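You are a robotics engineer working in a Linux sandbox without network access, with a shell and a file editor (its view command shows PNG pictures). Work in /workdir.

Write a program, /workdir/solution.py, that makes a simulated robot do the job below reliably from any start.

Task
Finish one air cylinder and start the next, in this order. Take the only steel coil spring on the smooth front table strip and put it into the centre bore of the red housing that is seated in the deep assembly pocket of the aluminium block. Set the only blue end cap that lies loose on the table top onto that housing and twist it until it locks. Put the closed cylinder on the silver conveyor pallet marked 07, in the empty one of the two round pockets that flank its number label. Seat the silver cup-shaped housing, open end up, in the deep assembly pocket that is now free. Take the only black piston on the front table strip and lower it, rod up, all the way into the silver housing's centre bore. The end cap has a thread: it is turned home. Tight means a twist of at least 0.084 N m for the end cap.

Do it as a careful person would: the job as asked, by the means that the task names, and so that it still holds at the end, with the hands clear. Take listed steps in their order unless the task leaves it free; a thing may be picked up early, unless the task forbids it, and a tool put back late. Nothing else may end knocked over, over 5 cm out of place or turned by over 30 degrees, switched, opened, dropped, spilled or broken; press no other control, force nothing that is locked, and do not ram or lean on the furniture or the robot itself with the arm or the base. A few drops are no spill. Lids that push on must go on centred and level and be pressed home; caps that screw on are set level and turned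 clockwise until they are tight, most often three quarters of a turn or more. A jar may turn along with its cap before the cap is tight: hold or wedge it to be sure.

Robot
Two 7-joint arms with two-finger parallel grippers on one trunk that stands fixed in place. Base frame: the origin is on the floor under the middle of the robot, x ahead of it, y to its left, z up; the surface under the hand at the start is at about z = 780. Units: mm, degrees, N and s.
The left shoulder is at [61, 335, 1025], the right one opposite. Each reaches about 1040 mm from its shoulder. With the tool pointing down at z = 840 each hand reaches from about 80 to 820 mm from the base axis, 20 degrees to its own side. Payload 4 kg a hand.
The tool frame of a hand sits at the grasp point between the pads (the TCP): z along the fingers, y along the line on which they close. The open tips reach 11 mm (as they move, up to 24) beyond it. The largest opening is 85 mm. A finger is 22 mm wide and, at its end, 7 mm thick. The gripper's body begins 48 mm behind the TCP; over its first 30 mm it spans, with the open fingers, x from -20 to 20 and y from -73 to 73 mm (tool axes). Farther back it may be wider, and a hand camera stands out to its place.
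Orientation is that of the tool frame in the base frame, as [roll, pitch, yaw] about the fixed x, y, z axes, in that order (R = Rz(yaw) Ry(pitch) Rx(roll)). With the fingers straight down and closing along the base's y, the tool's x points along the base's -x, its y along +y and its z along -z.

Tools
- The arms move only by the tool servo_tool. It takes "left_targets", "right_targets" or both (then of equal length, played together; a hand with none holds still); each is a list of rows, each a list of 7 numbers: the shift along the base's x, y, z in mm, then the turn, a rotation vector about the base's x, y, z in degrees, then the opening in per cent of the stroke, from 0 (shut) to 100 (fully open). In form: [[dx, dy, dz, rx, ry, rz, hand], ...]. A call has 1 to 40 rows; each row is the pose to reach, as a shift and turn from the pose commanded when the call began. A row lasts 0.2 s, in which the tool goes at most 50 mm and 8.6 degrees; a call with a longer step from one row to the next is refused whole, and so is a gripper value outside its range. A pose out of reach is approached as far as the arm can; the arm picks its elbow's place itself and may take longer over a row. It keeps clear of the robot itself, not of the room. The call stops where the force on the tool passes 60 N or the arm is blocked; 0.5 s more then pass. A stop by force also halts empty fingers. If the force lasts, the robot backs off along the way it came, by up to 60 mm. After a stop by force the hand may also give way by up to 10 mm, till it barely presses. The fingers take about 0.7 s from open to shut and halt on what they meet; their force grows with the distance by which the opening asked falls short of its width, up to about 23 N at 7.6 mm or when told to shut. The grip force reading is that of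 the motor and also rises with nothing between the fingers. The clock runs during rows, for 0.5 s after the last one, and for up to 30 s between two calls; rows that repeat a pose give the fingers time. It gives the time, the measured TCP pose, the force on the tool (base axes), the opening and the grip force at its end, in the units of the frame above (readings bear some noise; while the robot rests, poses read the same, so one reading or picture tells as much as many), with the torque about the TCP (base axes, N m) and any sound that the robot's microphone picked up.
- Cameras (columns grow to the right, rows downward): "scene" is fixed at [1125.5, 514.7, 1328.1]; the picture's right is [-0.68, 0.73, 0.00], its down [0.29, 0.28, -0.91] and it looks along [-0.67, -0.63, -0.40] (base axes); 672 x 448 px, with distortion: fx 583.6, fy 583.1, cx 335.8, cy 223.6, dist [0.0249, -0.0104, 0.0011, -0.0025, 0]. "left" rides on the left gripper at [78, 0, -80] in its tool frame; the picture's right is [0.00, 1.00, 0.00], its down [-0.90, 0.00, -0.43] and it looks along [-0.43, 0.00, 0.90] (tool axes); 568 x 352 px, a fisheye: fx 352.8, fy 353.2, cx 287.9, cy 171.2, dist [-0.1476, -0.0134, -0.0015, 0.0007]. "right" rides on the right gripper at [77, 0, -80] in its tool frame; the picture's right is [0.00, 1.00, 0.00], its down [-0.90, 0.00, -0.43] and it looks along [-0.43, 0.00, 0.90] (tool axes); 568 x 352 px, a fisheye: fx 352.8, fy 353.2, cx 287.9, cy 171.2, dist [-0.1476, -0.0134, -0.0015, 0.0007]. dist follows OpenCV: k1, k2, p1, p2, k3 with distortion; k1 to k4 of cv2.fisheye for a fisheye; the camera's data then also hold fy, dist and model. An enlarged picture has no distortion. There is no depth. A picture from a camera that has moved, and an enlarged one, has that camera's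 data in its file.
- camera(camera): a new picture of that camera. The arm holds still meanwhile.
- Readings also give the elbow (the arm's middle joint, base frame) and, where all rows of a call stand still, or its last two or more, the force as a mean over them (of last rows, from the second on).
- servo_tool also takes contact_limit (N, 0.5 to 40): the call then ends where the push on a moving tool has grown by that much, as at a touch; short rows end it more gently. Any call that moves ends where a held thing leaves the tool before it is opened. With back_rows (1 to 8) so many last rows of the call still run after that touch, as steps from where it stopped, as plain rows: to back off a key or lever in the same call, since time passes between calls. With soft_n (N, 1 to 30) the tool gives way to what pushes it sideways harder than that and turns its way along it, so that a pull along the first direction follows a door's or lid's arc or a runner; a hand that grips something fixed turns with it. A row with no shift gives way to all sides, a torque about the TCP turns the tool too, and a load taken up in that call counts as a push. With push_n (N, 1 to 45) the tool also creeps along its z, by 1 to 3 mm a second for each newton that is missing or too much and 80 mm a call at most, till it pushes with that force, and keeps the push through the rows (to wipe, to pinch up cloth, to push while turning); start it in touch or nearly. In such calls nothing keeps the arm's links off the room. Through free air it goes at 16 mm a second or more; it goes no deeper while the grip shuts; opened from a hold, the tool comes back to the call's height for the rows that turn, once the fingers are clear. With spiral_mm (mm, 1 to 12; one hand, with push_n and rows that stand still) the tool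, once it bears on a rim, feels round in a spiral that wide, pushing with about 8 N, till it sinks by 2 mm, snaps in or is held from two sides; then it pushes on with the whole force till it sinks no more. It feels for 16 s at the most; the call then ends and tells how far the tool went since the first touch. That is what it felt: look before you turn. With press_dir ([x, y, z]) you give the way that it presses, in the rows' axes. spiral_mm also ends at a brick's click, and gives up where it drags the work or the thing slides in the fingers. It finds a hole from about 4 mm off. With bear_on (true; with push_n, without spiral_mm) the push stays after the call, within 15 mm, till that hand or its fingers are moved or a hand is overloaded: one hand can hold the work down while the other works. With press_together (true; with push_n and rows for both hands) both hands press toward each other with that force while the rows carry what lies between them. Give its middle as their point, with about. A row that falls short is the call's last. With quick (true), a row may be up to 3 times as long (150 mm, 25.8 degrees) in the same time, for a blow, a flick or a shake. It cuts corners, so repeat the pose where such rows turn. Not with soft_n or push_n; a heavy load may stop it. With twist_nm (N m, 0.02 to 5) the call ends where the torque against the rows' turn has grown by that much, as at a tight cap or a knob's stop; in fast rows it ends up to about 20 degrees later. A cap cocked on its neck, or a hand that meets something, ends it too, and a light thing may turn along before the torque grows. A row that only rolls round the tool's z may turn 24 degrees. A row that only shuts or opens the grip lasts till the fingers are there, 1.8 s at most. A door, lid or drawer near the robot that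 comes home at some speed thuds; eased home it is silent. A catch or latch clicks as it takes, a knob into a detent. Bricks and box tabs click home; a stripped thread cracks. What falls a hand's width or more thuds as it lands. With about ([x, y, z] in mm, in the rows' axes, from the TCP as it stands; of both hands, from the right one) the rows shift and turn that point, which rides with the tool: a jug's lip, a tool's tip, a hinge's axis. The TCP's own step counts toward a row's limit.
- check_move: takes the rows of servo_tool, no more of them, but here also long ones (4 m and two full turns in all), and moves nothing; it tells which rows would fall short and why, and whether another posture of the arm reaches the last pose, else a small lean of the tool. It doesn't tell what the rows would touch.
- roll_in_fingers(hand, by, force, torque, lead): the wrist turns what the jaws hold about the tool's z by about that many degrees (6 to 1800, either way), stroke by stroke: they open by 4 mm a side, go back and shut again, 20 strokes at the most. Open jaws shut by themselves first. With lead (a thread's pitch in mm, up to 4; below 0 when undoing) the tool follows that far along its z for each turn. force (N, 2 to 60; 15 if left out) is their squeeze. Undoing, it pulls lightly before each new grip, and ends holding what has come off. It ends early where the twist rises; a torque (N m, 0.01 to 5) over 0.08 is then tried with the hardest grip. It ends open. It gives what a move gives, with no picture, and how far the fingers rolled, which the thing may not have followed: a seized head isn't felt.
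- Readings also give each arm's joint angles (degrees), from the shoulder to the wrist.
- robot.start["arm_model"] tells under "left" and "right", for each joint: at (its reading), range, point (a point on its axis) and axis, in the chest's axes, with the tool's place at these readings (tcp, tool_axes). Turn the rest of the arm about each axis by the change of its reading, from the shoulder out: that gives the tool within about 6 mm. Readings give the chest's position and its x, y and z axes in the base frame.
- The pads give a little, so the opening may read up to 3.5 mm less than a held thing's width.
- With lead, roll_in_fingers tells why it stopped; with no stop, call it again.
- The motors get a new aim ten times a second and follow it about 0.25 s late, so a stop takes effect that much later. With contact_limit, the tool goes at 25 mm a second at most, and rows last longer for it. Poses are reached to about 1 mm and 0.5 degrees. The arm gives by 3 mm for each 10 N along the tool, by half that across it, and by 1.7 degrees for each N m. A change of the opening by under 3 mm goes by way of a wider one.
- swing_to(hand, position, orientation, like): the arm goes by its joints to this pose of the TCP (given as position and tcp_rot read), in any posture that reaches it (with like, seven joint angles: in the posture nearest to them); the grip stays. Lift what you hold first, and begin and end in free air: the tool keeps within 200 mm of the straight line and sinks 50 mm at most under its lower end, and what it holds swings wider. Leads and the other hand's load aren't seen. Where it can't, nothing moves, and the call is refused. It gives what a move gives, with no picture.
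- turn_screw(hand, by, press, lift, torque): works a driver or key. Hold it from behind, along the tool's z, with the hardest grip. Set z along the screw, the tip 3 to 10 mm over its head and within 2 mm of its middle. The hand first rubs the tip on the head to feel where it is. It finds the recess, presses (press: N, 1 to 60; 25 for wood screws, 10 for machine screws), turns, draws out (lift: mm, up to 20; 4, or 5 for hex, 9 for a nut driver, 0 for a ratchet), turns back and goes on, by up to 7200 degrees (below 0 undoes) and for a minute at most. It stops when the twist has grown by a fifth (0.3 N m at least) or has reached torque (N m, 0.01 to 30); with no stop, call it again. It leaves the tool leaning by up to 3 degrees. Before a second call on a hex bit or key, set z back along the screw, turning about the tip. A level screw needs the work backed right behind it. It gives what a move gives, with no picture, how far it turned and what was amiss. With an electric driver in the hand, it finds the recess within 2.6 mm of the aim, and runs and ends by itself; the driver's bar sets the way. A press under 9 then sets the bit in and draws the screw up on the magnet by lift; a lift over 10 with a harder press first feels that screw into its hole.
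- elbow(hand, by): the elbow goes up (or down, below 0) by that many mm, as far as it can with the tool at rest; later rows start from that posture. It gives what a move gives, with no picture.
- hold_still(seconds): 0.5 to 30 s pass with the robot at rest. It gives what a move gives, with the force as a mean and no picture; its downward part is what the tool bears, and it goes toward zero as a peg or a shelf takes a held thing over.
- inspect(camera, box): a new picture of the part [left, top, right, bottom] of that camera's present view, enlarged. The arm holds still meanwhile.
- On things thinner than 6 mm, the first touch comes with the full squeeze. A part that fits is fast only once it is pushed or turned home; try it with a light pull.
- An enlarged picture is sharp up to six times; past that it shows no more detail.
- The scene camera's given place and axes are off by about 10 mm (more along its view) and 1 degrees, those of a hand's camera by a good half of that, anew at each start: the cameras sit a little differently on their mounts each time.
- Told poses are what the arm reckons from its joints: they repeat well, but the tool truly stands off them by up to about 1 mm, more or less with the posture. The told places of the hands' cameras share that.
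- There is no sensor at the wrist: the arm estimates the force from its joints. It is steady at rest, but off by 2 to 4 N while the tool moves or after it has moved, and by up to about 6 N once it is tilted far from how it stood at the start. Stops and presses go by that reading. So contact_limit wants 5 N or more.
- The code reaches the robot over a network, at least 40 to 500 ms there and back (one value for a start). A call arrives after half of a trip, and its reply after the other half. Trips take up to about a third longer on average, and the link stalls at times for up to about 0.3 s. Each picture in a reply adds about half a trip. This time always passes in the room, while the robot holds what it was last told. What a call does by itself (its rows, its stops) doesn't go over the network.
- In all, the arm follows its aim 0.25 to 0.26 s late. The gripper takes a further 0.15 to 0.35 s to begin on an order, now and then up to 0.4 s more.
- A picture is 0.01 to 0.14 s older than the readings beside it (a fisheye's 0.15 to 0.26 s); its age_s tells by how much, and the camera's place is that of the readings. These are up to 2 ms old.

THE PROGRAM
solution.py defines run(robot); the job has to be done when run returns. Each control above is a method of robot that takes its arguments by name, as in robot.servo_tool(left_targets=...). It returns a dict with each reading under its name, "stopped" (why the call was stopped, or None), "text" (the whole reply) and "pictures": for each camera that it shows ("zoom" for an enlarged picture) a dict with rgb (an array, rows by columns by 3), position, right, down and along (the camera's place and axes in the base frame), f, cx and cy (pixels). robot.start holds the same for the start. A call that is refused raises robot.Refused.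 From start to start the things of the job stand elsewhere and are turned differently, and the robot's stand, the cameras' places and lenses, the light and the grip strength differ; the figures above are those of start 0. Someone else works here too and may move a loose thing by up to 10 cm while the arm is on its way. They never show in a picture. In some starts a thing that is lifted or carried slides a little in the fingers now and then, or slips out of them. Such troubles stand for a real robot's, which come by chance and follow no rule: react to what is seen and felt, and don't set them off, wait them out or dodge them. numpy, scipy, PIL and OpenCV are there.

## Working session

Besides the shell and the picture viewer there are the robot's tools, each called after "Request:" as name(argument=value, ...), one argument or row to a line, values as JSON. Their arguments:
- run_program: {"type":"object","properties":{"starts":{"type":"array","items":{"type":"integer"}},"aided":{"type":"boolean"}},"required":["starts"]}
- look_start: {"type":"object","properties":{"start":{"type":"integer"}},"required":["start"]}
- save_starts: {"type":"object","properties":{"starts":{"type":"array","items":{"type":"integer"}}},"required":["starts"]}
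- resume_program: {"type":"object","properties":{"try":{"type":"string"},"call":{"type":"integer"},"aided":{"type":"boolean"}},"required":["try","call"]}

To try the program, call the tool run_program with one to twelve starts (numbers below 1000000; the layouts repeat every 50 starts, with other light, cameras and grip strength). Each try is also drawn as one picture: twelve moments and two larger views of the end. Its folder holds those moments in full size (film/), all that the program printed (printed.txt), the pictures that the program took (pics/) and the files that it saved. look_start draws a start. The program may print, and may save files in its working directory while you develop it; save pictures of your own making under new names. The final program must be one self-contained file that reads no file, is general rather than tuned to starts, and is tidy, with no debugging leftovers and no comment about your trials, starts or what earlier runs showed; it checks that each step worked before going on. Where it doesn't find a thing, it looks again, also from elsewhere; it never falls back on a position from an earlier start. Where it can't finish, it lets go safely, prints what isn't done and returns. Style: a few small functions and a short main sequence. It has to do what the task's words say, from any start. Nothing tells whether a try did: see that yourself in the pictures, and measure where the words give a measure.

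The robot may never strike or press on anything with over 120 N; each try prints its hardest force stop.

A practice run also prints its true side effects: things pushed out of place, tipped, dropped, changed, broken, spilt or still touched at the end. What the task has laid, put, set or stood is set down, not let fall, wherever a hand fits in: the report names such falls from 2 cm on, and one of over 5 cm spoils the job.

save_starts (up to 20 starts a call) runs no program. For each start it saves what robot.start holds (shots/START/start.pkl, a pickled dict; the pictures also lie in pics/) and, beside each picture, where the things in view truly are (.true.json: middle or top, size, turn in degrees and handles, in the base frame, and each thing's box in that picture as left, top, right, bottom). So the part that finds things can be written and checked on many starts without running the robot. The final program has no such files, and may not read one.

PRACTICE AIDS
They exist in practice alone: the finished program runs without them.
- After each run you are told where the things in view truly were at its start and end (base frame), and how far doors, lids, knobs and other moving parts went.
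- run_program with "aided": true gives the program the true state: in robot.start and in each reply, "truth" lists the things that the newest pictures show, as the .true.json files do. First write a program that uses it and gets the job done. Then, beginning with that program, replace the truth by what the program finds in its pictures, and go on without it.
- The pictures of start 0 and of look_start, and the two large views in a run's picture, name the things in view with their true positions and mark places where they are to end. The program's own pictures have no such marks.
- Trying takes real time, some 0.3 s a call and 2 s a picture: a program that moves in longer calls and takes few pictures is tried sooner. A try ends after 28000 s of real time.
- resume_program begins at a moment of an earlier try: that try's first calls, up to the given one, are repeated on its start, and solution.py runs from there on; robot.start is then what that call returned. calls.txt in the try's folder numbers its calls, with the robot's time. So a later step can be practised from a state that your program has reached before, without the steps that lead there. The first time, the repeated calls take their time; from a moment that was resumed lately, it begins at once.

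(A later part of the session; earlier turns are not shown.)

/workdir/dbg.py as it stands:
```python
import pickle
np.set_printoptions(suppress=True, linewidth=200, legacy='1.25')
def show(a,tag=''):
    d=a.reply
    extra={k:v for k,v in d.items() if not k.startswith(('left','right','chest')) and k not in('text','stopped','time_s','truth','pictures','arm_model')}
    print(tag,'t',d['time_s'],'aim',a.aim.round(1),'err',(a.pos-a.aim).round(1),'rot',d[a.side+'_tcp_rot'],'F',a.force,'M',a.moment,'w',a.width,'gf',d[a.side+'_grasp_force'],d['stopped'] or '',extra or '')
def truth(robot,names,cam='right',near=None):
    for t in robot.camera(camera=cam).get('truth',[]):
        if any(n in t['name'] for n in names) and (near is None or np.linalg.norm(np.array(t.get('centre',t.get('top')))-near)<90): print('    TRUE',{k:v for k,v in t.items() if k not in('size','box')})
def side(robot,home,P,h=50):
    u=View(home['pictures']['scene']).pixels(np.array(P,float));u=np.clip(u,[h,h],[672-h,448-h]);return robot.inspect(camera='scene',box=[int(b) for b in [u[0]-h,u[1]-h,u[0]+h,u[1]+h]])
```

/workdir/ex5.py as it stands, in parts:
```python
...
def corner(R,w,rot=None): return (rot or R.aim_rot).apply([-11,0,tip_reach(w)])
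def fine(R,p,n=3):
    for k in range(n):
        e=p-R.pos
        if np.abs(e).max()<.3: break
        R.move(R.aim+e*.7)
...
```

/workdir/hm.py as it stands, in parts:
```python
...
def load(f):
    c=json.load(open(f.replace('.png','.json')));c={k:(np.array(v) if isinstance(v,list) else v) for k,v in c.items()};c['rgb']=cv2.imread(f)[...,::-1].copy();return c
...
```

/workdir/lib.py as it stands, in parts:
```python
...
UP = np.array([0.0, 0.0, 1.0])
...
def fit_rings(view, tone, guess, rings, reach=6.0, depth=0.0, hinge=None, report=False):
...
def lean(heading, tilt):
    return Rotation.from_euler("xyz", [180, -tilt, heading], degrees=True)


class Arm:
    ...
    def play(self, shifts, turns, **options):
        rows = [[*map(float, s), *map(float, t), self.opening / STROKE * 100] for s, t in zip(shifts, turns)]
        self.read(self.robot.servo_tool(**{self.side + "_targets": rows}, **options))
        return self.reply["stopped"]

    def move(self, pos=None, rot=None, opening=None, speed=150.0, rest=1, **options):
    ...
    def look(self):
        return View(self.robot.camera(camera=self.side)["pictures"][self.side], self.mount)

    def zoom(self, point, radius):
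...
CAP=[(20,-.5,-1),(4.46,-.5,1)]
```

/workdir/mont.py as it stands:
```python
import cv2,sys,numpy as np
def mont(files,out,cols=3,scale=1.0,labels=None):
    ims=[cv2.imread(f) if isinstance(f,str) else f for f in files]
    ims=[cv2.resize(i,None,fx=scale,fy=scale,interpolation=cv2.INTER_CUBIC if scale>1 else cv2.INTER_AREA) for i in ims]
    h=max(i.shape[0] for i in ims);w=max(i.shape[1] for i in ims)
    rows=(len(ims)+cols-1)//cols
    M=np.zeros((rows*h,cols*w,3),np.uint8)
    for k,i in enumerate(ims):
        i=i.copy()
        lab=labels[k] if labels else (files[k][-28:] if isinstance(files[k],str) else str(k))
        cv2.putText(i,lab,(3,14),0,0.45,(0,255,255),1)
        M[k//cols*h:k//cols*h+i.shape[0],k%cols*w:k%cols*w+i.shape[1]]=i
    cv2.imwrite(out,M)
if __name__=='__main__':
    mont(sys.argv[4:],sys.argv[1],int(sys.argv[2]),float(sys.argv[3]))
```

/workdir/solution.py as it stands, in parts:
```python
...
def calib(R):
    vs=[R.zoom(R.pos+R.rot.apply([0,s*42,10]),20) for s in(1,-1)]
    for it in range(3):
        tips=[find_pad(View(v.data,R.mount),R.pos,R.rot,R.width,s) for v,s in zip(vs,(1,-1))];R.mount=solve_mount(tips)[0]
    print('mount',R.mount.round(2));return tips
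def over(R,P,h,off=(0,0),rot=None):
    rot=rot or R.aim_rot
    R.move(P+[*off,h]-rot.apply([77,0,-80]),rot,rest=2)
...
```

View /workdir/v/a.png

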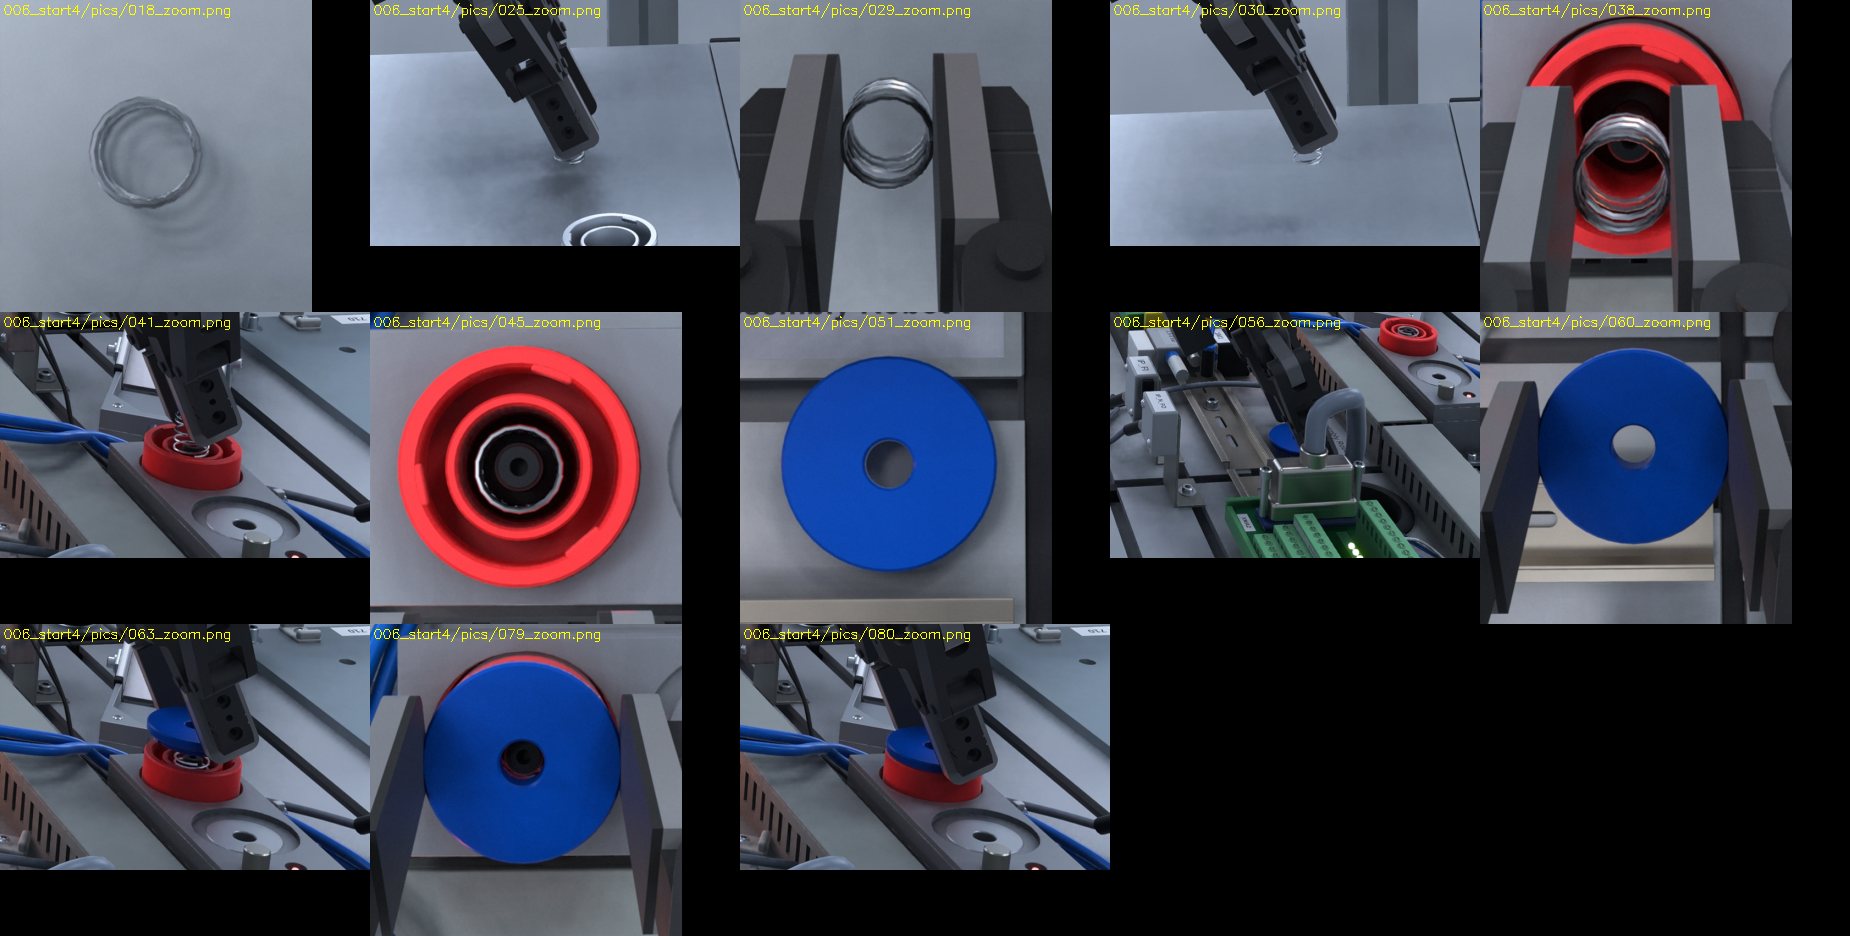

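```bash
cd /workdir; sed -n '1,/^def run/p' ex5.py | head -n -1 > exc.py; cat >> exc.py <<'E'
def orbit(R,C,deg,step=5,rest=1,dz=0,**kw):
    n=int(np.ceil(abs(deg)/step));a=np.minimum(np.arange(1,n+rest+1)/n,1)
    Q=Rotation.from_rotvec(a[:,None]*deg*UP,degrees=True);P=C+Q.apply(R.aim-C)+a[:,None]*dz*UP
    st=R.play(P-R.aim,Q.as_rotvec(degrees=True),**kw)
    if st or 'push_n' in kw: R.aim,R.aim_rot=R.pos,R.rot
    else: R.aim,R.aim_rot=P[-1],Q[-1]*R.aim_rot
def st(robot,H):
    T={t['name']:t for t in robot.camera(camera='right').get('truth',[]) if np.linalg.norm(np.array(t.get('centre',t.get('top')))-H)<40}
    print('    ',[(k[:8],T[k]['yaw'],T[k]['centre'],T[k]['foot_top_z'],T[k]['tilt']) for k in('end cap','cylinder housing') if k in T])
E
cat > ex6.py <<'E'
def run(robot):
    R=Arm(robot,'right');R.home=robot.camera(camera='right');print(R.home.keys());R.home={**robot.start,**R.home};home=robot.camera(camera='scene')
    R.mount=np.array([3.81,-0.57,-2.55,0,.137,.476]);R.aim=np.array([791.04,-102.76,852.18]);R.aim_rot=lean(0,25);H=np.array([794.5,-102.4,833.1])
    R.move(R.aim+[0,0,1.5],opening=30);R.move(opening=47,rest=3);C=H+[0,0,3.2]
    R.move(C+[-2,0,-2.5]-corner(R,40));orbit(R,C,55)
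    for k in range(6):
        C=fit_rings(R.zoom(C,28),'blue',C,CAP,depth=2,report=True).centre
        g=C-2*np.array([np.cos(.96),np.sin(.96),0])+[0,0,-2.5]-corner(R,40,R.rot);fine(R,g)
        R.move(opening=36,rest=3);show(R,'grip')
        if k==0: side(robot,home,H,35)
        for j in range(3):
            orbit(R,C,-25);show(R);st(robot,H)
        R.move(opening=47,rest=3);orbit(R,C,75,step=8)
    side(robot,home,H,35)
E
cat lib.py dbg.py exc.py ex6.py > solution.py; tail -6 runs/006_start4/calls.txt
```

```text
62 79.6 s servo_tool
63 80.8 s servo_tool
64 81.9 s servo_tool
65 82.0 s inspect
66 82.2 s inspect
67 82.4 s camera
```

Request:
resume_program(
  try="006_start4",
  call=64,
  aided=true,
)

```text
start 4: the program ran to its end; ended at 174 s after 81 calls; force stops 0; side effects: none; picture: runs/007_start4/film.png
truly, at the start (base frame, mm): coil spring middle [420.0, 13.0, 788.0], turned -90.0 degrees; housing in block top [794.0, -102.0, 810.0], turned -90.0 degrees; cylinder housing middle [794.0, -102.0, 819.0], turned -40.0 degrees; rear right pocket of pallet seven top [782.0, 263.0, 936.0], turned -90.0 degrees; cylinder housing middle [435.0, -112.0, 792.0], turned 157.0 degrees; deep assembly pocket top [794.0, -102.0, 807.0], turned -90.0 degrees; piston middle [420.0, -187.0, 790.0], turned -90.0 degrees; housing silver top [435.0, -112.0, 783.0], turned 46.0 degrees; cylinder housing middle [663.0, 263.0, 948.0], turned -35.0 degrees
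truly, at the end (base frame, mm): coil spring middle [795.0, -101.0, 822.0], turned -144.0 degrees; housing in block top [794.0, -101.0, 810.0], turned -135.0 degrees; cylinder housing middle [794.0, -101.0, 819.0], turned -85.0 degrees; rear right pocket of pallet seven top [782.0, 263.0, 936.0], turned -90.0 degrees; cylinder housing middle [435.0, -112.0, 792.0], turned 157.0 degrees; deep assembly pocket top [794.0, -102.0, 807.0], turned -90.0 degrees; piston middle [420.0, -187.0, 790.0], turned -90.0 degrees; housing silver top [435.0, -112.0, 783.0], turned 46.0 degrees; end cap middle [794.0, -101.0, 832.0], turned -175.0 degrees; piston middle [794.0, -102.0, 820.0], turned -135.0 degrees; duct cover middle [747.0, -24.0, 809.0], turned -90.0 degrees; coil spring middle [834.0, -282.0, 806.0], turned -90.0 degrees; spring slide middle [834.0, -325.0, 796.0], slid to 0.0 (shut 0.0, open 80.0); plate clamp knob middle [903.0, 136.0, 793.0], turned to 0.0 degrees (shut 0.0, open 360.0); duct cover middle [747.0, -375.0, 809.0], turned -90.0 degrees; round inductor middle [998.0, -293.0, 828.0], turned -70.0 degrees
truly, parts that move: spring slide slides from 0 (shut) to 80 (open) mm: 0 at the start, 0 to 0 on the way, 0 at the end; plate clamp knob turns from 0 (shut) to 360 (open) degrees: 0 at the start, 0 to 0 on the way, 0 at the end; outer left cupboard door turns from 0 (shut) to 100 (open) degrees: 0 at the start, 0 to 0 on the way, 0 at the end
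 0.3  0.6] rot [179.8, -24.8, 5.3] F [-2.4 -1.9  1.3] M [ 0.32 -0.1   0.14] w 38.9 gf 6.1  
     [('end cap', -1.0, [794.0, -103.0, 832.0], [828.0, 836.0], 0), ('cylinder', 88.0, [794.0, -103.0, 820.0], [807.0, 832.0], 0)]
 t 139.3 aim [ 792.2 -103.   858.9] err [-0.2  0.2  0.8] rot [179.9, -25.0, -19.7] F [-0.3 -0.8  3.9] M [ 0.26  0.23 -0.08] w 38.9 gf 6.0  
     [('end cap', -26.0, [794.0, -103.0, 832.0], [828.0, 836.0], 0), ('cylinder', 63.0, [794.0, -103.0, 819.0], [807.0, 832.0], 0)]
   rings blue [ 793.47 -101.15  836.38] 0.0 q 0.9
grip t 149.0 aim [ 792.8 -102.1  858.6] err [ 0.2 -0.1  0.4] rot [179.8, -24.9, 55.1] F [ 1.2 -1.7 -1.5] M [ 0.2  -0.03  0.02] w 39.2 gf 7.1  
 t 150.8 aim [ 792.5 -101.7  858.6] err [ 0.3 -0.3  0.4] rot [180.0, -25.2, 30.0] F [ 1.2 -4.5 -1.4] M [ 0.47 -0.08  0.19] w 39.2 gf 6.9  
     [('end cap', -53.0, [794.0, -101.0, 833.0], [828.0, 837.0], 1), ('cylinder', 37.0, [794.0, -101.0, 820.0], [807.0, 833.0], 1)]
 t 152.7 aim [ 792.3 -101.3  858.6] err [ 0.7 -0.3  0.4] rot [-179.9, -25.2, 5.1] F [-1.1 -1.3 -2.6] M [ 0.23 -0.3   0.07] w 39.2 gf 6.9  
     [('end cap', -77.0, [794.0, -101.0, 832.0], [828.0, 837.0], 1), ('cylinder', 12.0, [794.0, -101.0, 820.0], [807.0, 832.0], 1)]
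 t 154.6 aim [ 792.4 -100.8  858.6] err [-0.1 -0.4  0.6] rot [-179.8, -25.3, -19.9] F [ 2.5 -2.4  1.7] M [0.13 0.11 0.  ] w 39.2 gf 6.8  
     [('end cap', -102.0, [793.0, -101.0, 833.0], [828.0, 838.0], 2), ('cylinder', -13.0, [794.0, -102.0, 820.0], [807.0, 833.0], 2)]
   rings blue [ 793.29 -101.24  836.07] 0.0 q 0.91
grip t 163.9 aim [ 792.5 -102.7  858.2] err [0.4 0.3 0.5] rot [179.7, -24.9, 55.0] F [-0.9 -3.3 -1.6] M [ 0.31 -0.34 -0.13] w 39.6 gf 7.4  
 t 165.7 aim [ 791.9 -102.2  858.2] err [0.5 0.1 0.7] rot [179.6, -25.1, 30.1] F [-0.7 -1.9  0.1] M [ 0.07 -0.06 -0.06] w 39.6 gf 6.9  
     [('end cap', -126.0, [794.0, -101.0, 832.0], [828.0, 836.0], 0), ('cylinder', -37.0, [794.0, -102.0, 820.0], [807.0, 832.0], 0)]
 t 167.5 aim [ 791.6 -101.6  858.2] err [0.4 0.2 1.5] rot [179.8, -24.9, 5.3] F [ 1.1 -2.2  2.3] M [-0.03 -0.06  0.17] w 38.9 gf 5.3  
     [('end cap', -151.0, [794.0, -101.0, 832.0], [828.0, 837.0], 1), ('cylinder', -61.0, [794.0, -101.0, 820.0], [807.0, 832.0], 0)]
 t 169.4 aim [ 791.6 -100.8  858.2] err [0.2 0.1 1.6] rot [179.8, -25.1, -19.7] F [-0.7 -3.7  3.1] M [0.35 0.01 0.1 ] w 38.5 gf 5.0  
     [('end cap', -175.0, [794.0, -101.0, 832.0], [828.0, 836.0], 0), ('cylinder', -85.0, [794.0, -101.0, 819.0], [807.0, 832.0], 0)]
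```

```bash
cd /workdir; grep -v rings runs/007_start4/printed.txt | sed -n 2,18p | cut -c1-170; python3 mont.py v/a.png 4 0.6 $(ls runs/007_start4/pics/*zoom.png | head -2) $(ls runs/007_start4/pics/*zoom.png | tail -2)
```

```text
grip t 90.6 aim [ 793.6 -103.6  858.8] err [-0.2 -0.2  0.4] rot [179.9, -25.2, 55.1] F [ 0.  -0.7 -0.8] M [ 0.12  0.09 -0.07] w 39.2 gf 7.0  
 t 92.5 aim [ 793.3 -103.3  858.8] err [-0.6  0.7  0.4] rot [179.8, -24.8, 30.1] F [-0.2 -1.2 -0.9] M [ 0.21 -0.18  0.06] w 39.2 gf 7.0  
     [('end cap', -115.0, [794.0, -102.0, 832.0], [828.0, 837.0], 0), ('cylinder', -64.0, [794.0, -102.0, 820.0], [807.0, 832.0], 0)]
 t 94.4 aim [ 793.  -102.9  858.8] err [-0.1  0.4  0.4] rot [180.0, -25.1, 5.0] F [ 0.4 -1.1 -0.5] M [0.   0.1  0.09] w 39.2 gf 7.1  
     [('end cap', -140.0, [795.0, -102.0, 832.0], [828.0, 837.0], 0), ('cylinder', -89.0, [795.0, -102.0, 820.0], [807.0, 832.0], 0)]
 t 96.3 aim [ 793.  -102.4  858.8] err [-0.1  0.7  0.9] rot [179.9, -25.1, -20.0] F [-0.3 -2.7  0.7] M [0.3  0.04 0.05] w 39.2 gf 7.2  
     [('end cap', -165.0, [795.0, -102.0, 833.0], [828.0, 837.0], 0), ('cylinder', -114.0, [795.0, -102.0, 820.0], [807.0, 832.0], 0)]
grip t 105.6 aim [ 793.3 -104.8  857.9] err [0.1 0.2 0.6] rot [-179.8, -25.1, 54.9] F [-1.3 -0.4  0. ] M [ 0.26 -0.15 -0.11] w 39.6 gf 7.8  
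 t 107.4 aim [ 792.5 -104.4  857.9] err [-0.1  0.3  0.8] rot [179.9, -24.9, 30.1] F [-2.  -1.3 -0.6] M [ 0.01 -0.37 -0.11] w 39.6 gf 7.6  
     [('end cap', 170.0, [795.0, -103.0, 832.0], [828.0, 837.0], 0), ('cylinder', -131.0, [795.0, -103.0, 820.0], [807.0, 832.0], 0)]
 t 109.3 aim [ 792.1 -103.6  857.9] err [-0.2  0.5  0.8] rot [179.7, -25.2, 5.2] F [-0.9 -2.4 -2.3] M [0.34 0.01 0.03] w 39.2 gf 7.5  
     [('end cap', 145.0, [795.0, -103.0, 832.0], [828.0, 837.0], 0), ('cylinder', -154.0, [795.0, -103.0, 820.0], [807.0, 832.0], 0)]
 t 111.2 aim [ 791.9 -102.8  857.9] err [-0.1  0.7  0.9] rot [180.0, -25.1, -19.8] F [-1.3 -2.2  1.3] M [0.25 0.07 0.27] w 39.2 gf 7.9  
     [('end cap', 120.0, [794.0, -103.0, 832.0], [828.0, 836.0], 0), ('cylinder', -172.0, [794.0, -103.0, 819.0], [807.0, 832.0], 0)]
grip t 118.7 aim [ 792.5 -104.9  858.1] err [-0.3  0.3  0.6] rot [179.8, -25.0, 55.3] F [-0.2 -1.7 -1.4] M [0.33 0.01 0.06] w 39.2 gf 5.2  
 t 120.5 aim [ 792.  -104.5  858.1] err [0.4 0.3 1. ] rot [-180.0, -25.0, 29.8] F [-1.4 -1.5  1.1] M [ 0.19 -0.28  0.06] w 38.9 gf 4.5  
     [('end cap', 96.0, [794.0, -103.0, 832.0], [828.0, 837.0], 1), ('cylinder', 178.0, [794.0, -103.0, 820.0], [807.0, 832.0], 1)]
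```

View /workdir/v/a.png

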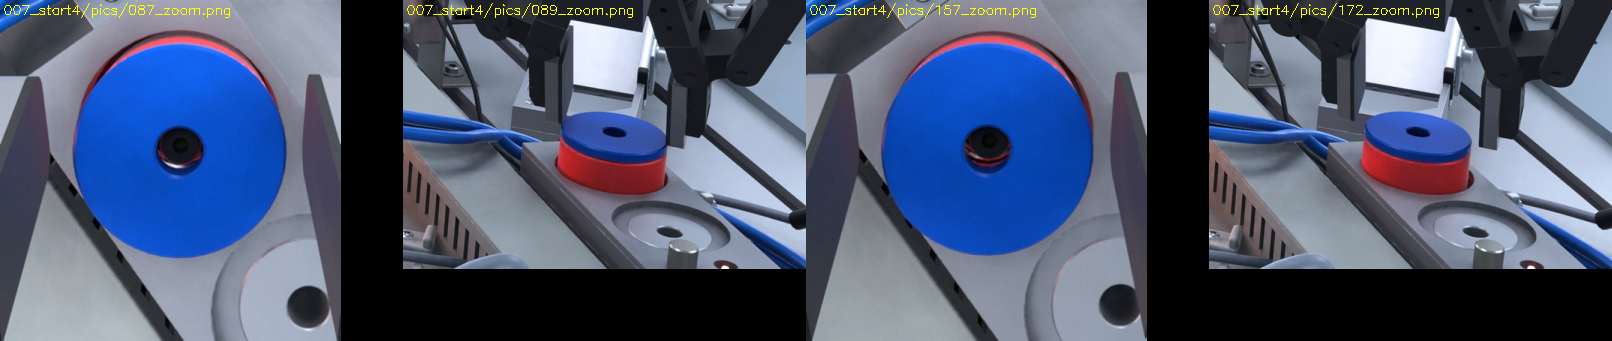

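```bash
cd /workdir; grep "end cap" runs/007_start4/printed.txt | python3 -c "
import sys
print([int((eval(l)[1][1]-eval(l)[0][1]-50)%360) for l in sys.stdin])"
cat >> exc.py <<'E'
def rel(robot,R,H,tag=''):
    T={t['name']:t for t in robot.camera(camera='right').get('truth',[]) if np.linalg.norm(np.array(t.get('centre',t.get('top')))-H)<40}
    c,h=T['end cap'],T['cylinder housing'];d=R.reply
    extra={k:v for k,v in d.items() if not k.startswith(('left','right','chest')) and k not in('text','stopped','time_s','truth','pictures','arm_model')}
    print(tag,'hd',d['right_tcp_rot'][2],'cap',c['yaw'],'hs',h['yaw'],'rel',(h['yaw']-c['yaw']-50)%360,c['foot_top_z'][1],c['tilt'],'F',R.force,'Mz',R.moment[2],'w',R.width,d['right_grasp_force'],'ez',(R.pos-R.aim)[2].round(1),d['stopped'] or '',extra or '')
E
cat > ex6.py <<'E'
def run(robot):
    R=Arm(robot,'right');R.home=robot.camera(camera='right');R.home={**robot.start,**R.home};home=robot.camera(camera='scene')
    R.mount=np.array([3.81,-0.57,-2.55,0,.137,.476]);R.aim=np.array([791.04,-102.76,852.18]);R.aim_rot=lean(0,25);H=np.array([794.5,-102.4,833.1])
    R.move(R.aim+[0,0,1.5],opening=30);R.move(opening=47,rest=3);C=H+[0,0,3.2]
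    R.move(C+[-2,0,-2.5]-corner(R,40));orbit(R,C,55)
    for k,dz in enumerate((3,7)):
        C=fit_rings(R.zoom(C,28),'blue',C,CAP,depth=2).centre
        g=C-2*np.array([np.cos(.96),np.sin(.96),0])+[0,0,-3.3]-corner(R,40,R.rot);fine(R,g)
        R.move(opening=30,rest=3);rel(robot,R,H,'grip');R.move(R.aim-[0,0,dz],speed=10,rest=2);rel(robot,R,H,'press')
        for j in range(7):
            orbit(R,C,-10,rest=3);rel(robot,R,H)
        R.move(R.aim+[0,0,dz],speed=10);R.move(opening=47,rest=3);rel(robot,R,H,'open');orbit(R,C,70,step=8)
E
cat lib.py dbg.py exc.py ex6.py > solution.py
```

```text
[1, 1, 1, 9, 11, 18, 32, 39, 40, 40, 39, 39, 40, 39, 39, 39, 40, 40]
```

Request:
resume_program(
  try="006_start4",
  call=64,
  aided=true,
)

```text
start 4: the program ran to its end; ended at 136 s after 57 calls; force stops 0; side effects: none; picture: runs/008_start4/film.png
truly, at the start (base frame, mm): coil spring middle [420.0, 13.0, 788.0], turned -90.0 degrees; housing in block top [794.0, -102.0, 810.0], turned -90.0 degrees; cylinder housing middle [794.0, -102.0, 819.0], turned -40.0 degrees; rear right pocket of pallet seven top [782.0, 263.0, 936.0], turned -90.0 degrees; cylinder housing middle [435.0, -112.0, 792.0], turned 157.0 degrees; deep assembly pocket top [794.0, -102.0, 807.0], turned -90.0 degrees; piston middle [420.0, -187.0, 790.0], turned -90.0 degrees; housing silver top [435.0, -112.0, 783.0], turned 46.0 degrees; cylinder housing middle [663.0, 263.0, 948.0], turned -35.0 degrees
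truly, at the end (base frame, mm): coil spring middle [793.0, -102.0, 822.0], turned 170.0 degrees; housing in block top [794.0, -102.0, 810.0], turned 179.0 degrees; cylinder housing middle [794.0, -102.0, 819.0], turned -131.0 degrees; rear right pocket of pallet seven top [782.0, 263.0, 936.0], turned -90.0 degrees; cylinder housing middle [435.0, -112.0, 792.0], turned 157.0 degrees; deep assembly pocket top [794.0, -102.0, 807.0], turned -90.0 degrees; piston middle [420.0, -187.0, 790.0], turned -90.0 degrees; housing silver top [435.0, -112.0, 783.0], turned 46.0 degrees; end cap middle [794.0, -102.0, 832.0], turned 131.0 degrees; piston middle [793.0, -102.0, 820.0], turned 179.0 degrees; duct cover middle [747.0, -24.0, 809.0], turned -90.0 degrees; coil spring middle [834.0, -282.0, 806.0], turned -90.0 degrees; spring slide middle [834.0, -325.0, 796.0], slid to 0.0 (shut 0.0, open 80.0); plate clamp knob middle [903.0, 136.0, 793.0], turned to 0.0 degrees (shut 0.0, open 360.0); duct cover middle [747.0, -375.0, 809.0], turned -90.0 degrees; round inductor middle [998.0, -293.0, 828.0], turned -70.0 degrees
truly, parts that move: spring slide slides from 0 (shut) to 80 (open) mm: 0 at the start, 0 to 0 on the way, 0 at the end; plate clamp knob turns from 0 (shut) to 360 (open) degrees: 0 at the start, 0 to 0 on the way, 0 at the end
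grip hd 55.1 cap -90.0 hs -40.0 rel 0.0 836.0 0 F [-0.5 -1.  -1.9] Mz -0.05 w 39.2 22.3 ez -0.0  
press hd 55.1 cap -90.0 hs -40.0 rel 0.0 836.0 0 F [-0.7 -1.1  0.6] Mz -0.07 w 39.2 22.3 ez 3.0  
 hd 45.1 cap -100.0 hs -42.0 rel 8.0 836.0 0 F [ 0.3 -2.2  2.5] Mz -0.02 w 39.2 22.5 ez 3.1  
 hd 35.2 cap -110.0 hs -42.0 rel 18.0 836.0 0 F [ 0.7 -0.2  4. ] Mz 0.0 w 39.2 22.4 ez 3.0  
 hd 25.0 cap -120.0 hs -43.0 rel 27.0 836.0 0 F [-0.4 -2.3  1.5] Mz 0.04 w 39.2 22.6 ez 2.9  
 hd 15.0 cap -130.0 hs -44.0 rel 36.0 836.0 0 F [-0.6 -2.4  1.7] Mz 0.16 w 39.2 22.2 ez 2.9  
 hd 5.0 cap -140.0 hs -53.0 rel 37.0 836.0 0 F [ 0.  -2.1  2.4] Mz 0.12 w 39.2 22.6 ez 2.9  
 hd -5.1 cap -150.0 hs -61.0 rel 39.0 836.0 0 F [-3.2  0.3  3.4] Mz -0.11 w 39.2 22.5 ez 2.9  
 hd -15.0 cap -160.0 hs -71.0 rel 39.0 836.0 0 F [ 0.  -1.7  2.6] Mz 0.16 w 39.2 22.4 ez 3.0  
open hd -15.0 cap -160.0 hs -72.0 rel 38.0 836.0 0 F [-0.6 -2.9 -1.9] Mz 0.14 w 47.2 0.0 ez 0.3  
grip hd 55.2 cap -160.0 hs -71.0 rel 39.0 836.0 0 F [ 0.6 -1.2 -1.6] Mz 0.07 w 39.2 21.6 ez 0.7  
press hd 55.2 cap -161.0 hs -71.0 rel 40.0 836.0 0 F [-0.5 -1.8  5.1] Mz 0.04 w 39.2 22.1 ez 7.6  
 hd 45.3 cap -170.0 hs -73.0 rel 47.0 836.0 0 F [-1.9 -1.8  6.9] Mz -0.15 w 39.2 21.8 ez 7.5  
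 hd 35.2 cap 180.0 hs -83.0 rel 47.0 836.0 0 F [ 0.  -2.9  4.7] Mz 0.06 w 39.2 21.7 ez 7.5  
 hd 25.1 cap 170.0 hs -92.0 rel 48.0 836.0 0 F [ 0.1 -4.2  6.4] Mz 0.22 w 39.2 21.5 ez 7.6  
 hd 15.2 cap 160.0 hs -102.0 rel 48.0 836.0 0 F [-2.8 -4.1  6.4] Mz 0.19 w 39.2 21.4 ez 7.6  
 hd 5.3 cap 150.0 hs -112.0 rel 48.0 836.0 0 F [-1.4 -3.7  6.8] Mz 0.09 w 39.2 21.7 ez 7.6  
 hd -5.0 cap 140.0 hs -122.0 rel 48.0 836.0 0 F [ 2.  -1.9  8.2] Mz 0.02 w 39.2 22.0 ez 7.6  
 hd -14.9 cap 130.0 hs -132.0 rel 48.0 836.0 1 F [-0.6 -1.   7. ] Mz 0.07 w 39.2 20.9 ez 7.6  
open hd -15.0 cap 131.0 hs -131.0 rel 48.0 836.0 0 F [-0.7  0.8 -0.6] Mz -0.11 w 47.2 0.1 ez 0.6
```

```bash
cd /workdir; cat > ex6.py <<'E'
def run(robot):
    R=Arm(robot,'right');R.home=robot.camera(camera='right');R.home={**robot.start,**R.home};home=robot.camera(camera='scene')
    R.mount=np.array([3.81,-0.57,-2.55,0,.137,.476]);R.aim=np.array([791.04,-102.76,852.18]);R.aim_rot=lean(0,25);H=np.array([794.5,-102.4,833.1])
    R.move(R.aim+[0,0,1.5],opening=30);R.move(opening=47,rest=3);C=H+[0,0,3.2]
    R.move(C+[-2,0,-2.5]-corner(R,40));orbit(R,C,55)
    for k,dz in enumerate((7,7,11,11,15,15,20,20,26,26)):
        C=fit_rings(R.zoom(C,28),'blue',C,CAP,depth=2).centre
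        g=C-2*np.array([np.cos(.96),np.sin(.96),0])+[0,0,-3.0]-corner(R,40,R.rot);fine(R,g)
        R.move(opening=30,rest=3);z0=R.pos[2];R.move(R.aim-[0,0,dz],speed=15,rest=2);M=[];F=[];txt=set()
        for j in range(14):
            orbit(R,C,-5,rest=0);M.append(R.moment[2]);F.append(R.force[2]);txt|={l for l in R.reply['text'].split('\n') if not l.startswith(('left','right','chest','time'))}
        rel(robot,R,H,f'dz {dz} F {np.mean(F):.1f} Mz {np.mean(M[2:]):.3f} sank {z0-R.pos[2]:.1f} capz {C[2]:.2f} {txt or ""}')
        if k in(4,5):print(M)
        R.move(R.aim+[0,0,dz],speed=15);R.move(opening=47,rest=3);M=[]
        for j in range(7): orbit(R,C,10,rest=0);M.append(R.moment[2])
        print('    back',np.mean(M).round(3));R.move()
E
cat lib.py dbg.py exc.py ex6.py > solution.py
```

```text
(no output)
```

Request:
resume_program(
  try="006_start4",
  call=64,
  aided=true,
)

```text
start 4: the program ran to its end; ended at 382 s after 307 calls; force stops 0; side effects: none; picture: runs/009_start4/film.png
truly, at the start (base frame, mm): coil spring middle [420.0, 13.0, 788.0], turned -90.0 degrees; housing in block top [794.0, -102.0, 810.0], turned -90.0 degrees; cylinder housing middle [794.0, -102.0, 819.0], turned -40.0 degrees; rear right pocket of pallet seven top [782.0, 263.0, 936.0], turned -90.0 degrees; cylinder housing middle [435.0, -112.0, 792.0], turned 157.0 degrees; deep assembly pocket top [794.0, -102.0, 807.0], turned -90.0 degrees; piston middle [420.0, -187.0, 790.0], turned -90.0 degrees; housing silver top [435.0, -112.0, 783.0], turned 46.0 degrees; cylinder housing middle [663.0, 263.0, 948.0], turned -35.0 degrees
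truly, at the end (base frame, mm): coil spring middle [796.0, -101.0, 822.0], turned 37.0 degrees; housing in block top [795.0, -102.0, 810.0], turned 36.0 degrees; cylinder housing middle [795.0, -102.0, 819.0], turned 86.0 degrees; rear right pocket of pallet seven top [782.0, 263.0, 936.0], turned -90.0 degrees; cylinder housing middle [435.0, -112.0, 792.0], turned 157.0 degrees; deep assembly pocket top [794.0, -102.0, 807.0], turned -90.0 degrees; piston middle [420.0, -187.0, 790.0], turned -90.0 degrees; housing silver top [435.0, -112.0, 783.0], turned 46.0 degrees; end cap middle [795.0, -102.0, 832.0], turned -23.0 degrees; piston middle [794.0, -102.0, 820.0], turned 30.0 degrees; duct cover middle [747.0, -24.0, 809.0], turned -90.0 degrees; coil spring middle [834.0, -282.0, 806.0], turned -90.0 degrees; spring slide middle [834.0, -325.0, 796.0], slid to 0.0 (shut 0.0, open 80.0); plate clamp knob middle [903.0, 136.0, 793.0], turned to 0.0 degrees (shut 0.0, open 360.0); duct cover middle [747.0, -375.0, 809.0], turned -90.0 degrees; round inductor middle [998.0, -293.0, 828.0], turned -70.0 degrees
truly, parts that move: spring slide slides from 0 (shut) to 80 (open) mm: 0 at the start, 0 to 0 on the way, 0 at the end; plate clamp knob turns from 0 (shut) to 360 (open) degrees: 0 at the start, 0 to 0 on the way, 0 at the end
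.3] Mz 0.26 w 39.2 22.0 ez 11.0  
    back 0.037
dz 11 F 9.7 Mz -0.013 sank 0.9 capz 836.03  hd -14.7 cap -6.0 hs 103.0 rel 59.0 836.0 0 F [-2.  -4.  11.6] Mz -0.05 w 39.6 21.9 ez 10.7  
    back 0.007
STOP None [ 790.92884562 -102.79615061  843.49506844] [ 793.1 -102.7  859.2]
dz 15 F 14.3 Mz 0.113 sank 0.4 capz 836.35  hd -14.8 cap -75.0 hs 34.0 rel 59.0 836.0 0 F [ 0.  -3.5 15.1] Mz 0.14 w 39.2 23.6 ez -0.1  
[0.06, 0.18, 0.12, 0.06, 0.02, -0.07, -0.01, 0.09, 0.18, 0.33, 0.22, 0.13, 0.15, 0.14]
STOP None [ 791.71370036 -102.40505924  874.2       ] [ 791.3 -101.6  859.5]
    back 0.06
STOP None [ 793.00980487 -102.84300736  844.30810341] [ 792.9 -102.8  858.5]
dz 15 F 15.2 Mz 0.146 sank 0.6 capz 836.33  hd -14.7 cap -143.0 hs -33.0 rel 60.0 836.0 0 F [-0.2 -1.7 14.7] Mz -0.07 w 39.6 21.8 ez -0.4  
[0.0, 0.21, 0.08, 0.26, 0.25, 0.13, 0.18, 0.07, 0.24, 0.34, 0.15, 0.1, 0.02, -0.07]
STOP None [ 791.84972216 -102.54261961  873.5       ] [ 791.2 -101.3  858.8]
    back -0.061
STOP stopped in row 3 (right hand): the held thing left the tool; the commanded pose is now the measured one [ 792.9994215  -102.73823837  858.92411498] [ 793.5 -106.   862.6]
STOP None [ 793.5 -106.   842.6] [ 795.1 -105.9  861. ]
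dz 20 F 1.9 Mz 0.049 sank 0.6 capz 836.33 {'stopped in row 1 (right hand): the held thing left the tool; the commanded pose is now the measured one'} hd -14.1 cap 172.0 hs -78.0 rel 60.0 836.0 0 F [-3.1 -1.1  1.5] Mz 0.02 w 30.2 0.1 ez 0.4  
    back 0.021
STOP None [ 793.75678564 -103.37698605  839.98424319] [ 794.1 -103.5  858.9]
dz 20 F 20.8 Mz 0.238 sank 0.4 capz 836.21  hd -13.8 cap 103.0 hs -147.0 rel 60.0 836.0 0 F [-9.7 -6.3 20.9] Mz 0.11 w 39.2 26.0 ez 0.1  
STOP stopped in row 8 (right hand): the held thing left the tool; the commanded pose is now the measured one [ 793.25134336 -101.84673952  878.9       ] [ 792.9 -105.4  862.8]
    back -0.023
STOP None [ 793.36765281 -104.3521519   832.75496563] [ 793.5 -104.   857.8]
dz 26 F 15.4 Mz 0.154 sank 11.2 capz 836.34  hd -14.2 cap 43.0 hs 151.0 rel 58.0 836.0 0 F [-2.8 -5.4 15.7] Mz 0.27 w 40.0 26.7 ez -10.4  
STOP None [ 792.28616486 -101.84215201  883.8       ] [ 793.7 -102.   856.7]
    back -0.021
STOP None [ 793.51969261 -104.09695816  830.59726193] [ 794.  -102.4  854.8]
dz 26 F 15.1 Mz 0.055 sank 10.0 capz 836.55  hd -14.4 cap -24.0 hs 85.0 rel 59.0 836.0 0 F [-1.3 -1.2 15.4] Mz 0.08 w 39.6 25.2 ez -7.0  
STOP None [ 793.13302392 -102.60207703  880.8       ] [ 791.9 -102.4  856.8]
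    back 0.031
```

```bash
cd /workdir; head -6 runs/009_start4/printed.txt | cut -c1-170
```

```text
dz 7 F 6.7 Mz 0.120 sank 0.0 capz 836.45  hd -15.0 cap -159.0 hs -58.0 rel 51.0 836.0 0 F [-3.4 -0.6  6.7] Mz 0.02 w 39.2 22.5 ez 7.1  
    back 0.036
dz 7 F 7.1 Mz 0.107 sank -0.1 capz 836.20  hd -14.7 cap 131.0 hs -120.0 rel 59.0 836.0 0 F [-2.  -3.   7.5] Mz 0.08 w 39.2 26.5 ez 7.6  
    back 0.0
dz 11 F 9.6 Mz 0.139 sank 0.7 capz 836.20  hd -14.9 cap 63.0 hs 173.0 rel 60.0 836.0 0 F [-1.4 -5.  11.3] Mz 0.26 w 39.2 22.0 ez 11.0  
    back 0.037
```

```bash
cd /workdir; cat > ex7.py <<'E'
def run(robot):
    R=Arm(robot,'right');L=Arm(robot,'left');R.home=L.home=home=robot.start
    T={t['name']:np.array(t.get('centre',t.get('top'))) for t in robot.start['truth']}
    B=T['deep assembly pocket'];D={'T':T}
    L.move([400,250,1150],lean(90,0));L.move([500,330,1120],lean(0,25));calib(L)
    R.move([420,-230,1100],lean(90,0));R.move([450,-180,980],lean(0,25));calib(R)
    over(R,np.array([410,-160,780.]),300);D['strip']=R.look().data
    over(R,np.array([730,-160,780.]),320);D['block']=R.look().data
    over(R,np.array([410,-300,780.]),300);D['strip2']=R.look().data
    over(L,np.array([640,230,940.]),260,rot=lean(-30,45));D['pallet']=L.look().data
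    D['label']=L.zoom(B+[-72,352,133],40).data;D['label2']=L.zoom(B+[112,352,133],40).data
    P=B+[-12,365,133];over(L,P,170,(-50,25));D['pocket']=L.zoom(P,30).data
    D['m']=(R.mount,L.mount)
    L.move([950,100,1100]);print([l for l in L.reply['text'].split('\n') if not l.startswith(('left_','right_','chest'))])
    pickle.dump(D,open('d.pkl','wb'))
E
cat lib.py dbg.py exc.py ex7.py > solution.py; python3 -c "
import pickle
print([(d['left_joint angles'][6],d['right_joint angles'][6],d['left_tcp_rot'][2],d['right_tcp_rot'][2]) for d in (pickle.load(open(f'shots/{s}/start.pkl','rb')) for s in range(20))])"
```

```text
[(143.1, 152.8, 180.0, 180.0), (139.3, 146.8, -179.9, -180.0), (136.0, 148.7, -180.0, -179.9), (140.6, 154.2, 180.0, 179.9), (140.0, 152.5, 180.0, 179.9), (139.1, 150.6, -180.0, -180.0), (143.6, 147.0, 179.9, -180.0), (140.2, 147.3, 179.9, -180.0), (144.1, 149.0, 179.9, 180.0), (141.8, 147.6, 179.9, 179.9), (142.3, 148.8, -180.0, -180.0), (138.8, 154.2, 180.0, 180.0), (141.5, 146.5, 179.9, -180.0), (139.4, 150.2, 180.0, 180.0), (143.7, 155.8, 180.0, 180.0), (146.3, 147.8, -180.0, 179.9), (137.3, 147.4, 180.0, 180.0), (143.8, 144.2, -179.9, 180.0), (143.1, 152.7, 180.0, 180.0), (142.5, 162.1, 180.0, 179.9)]
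```

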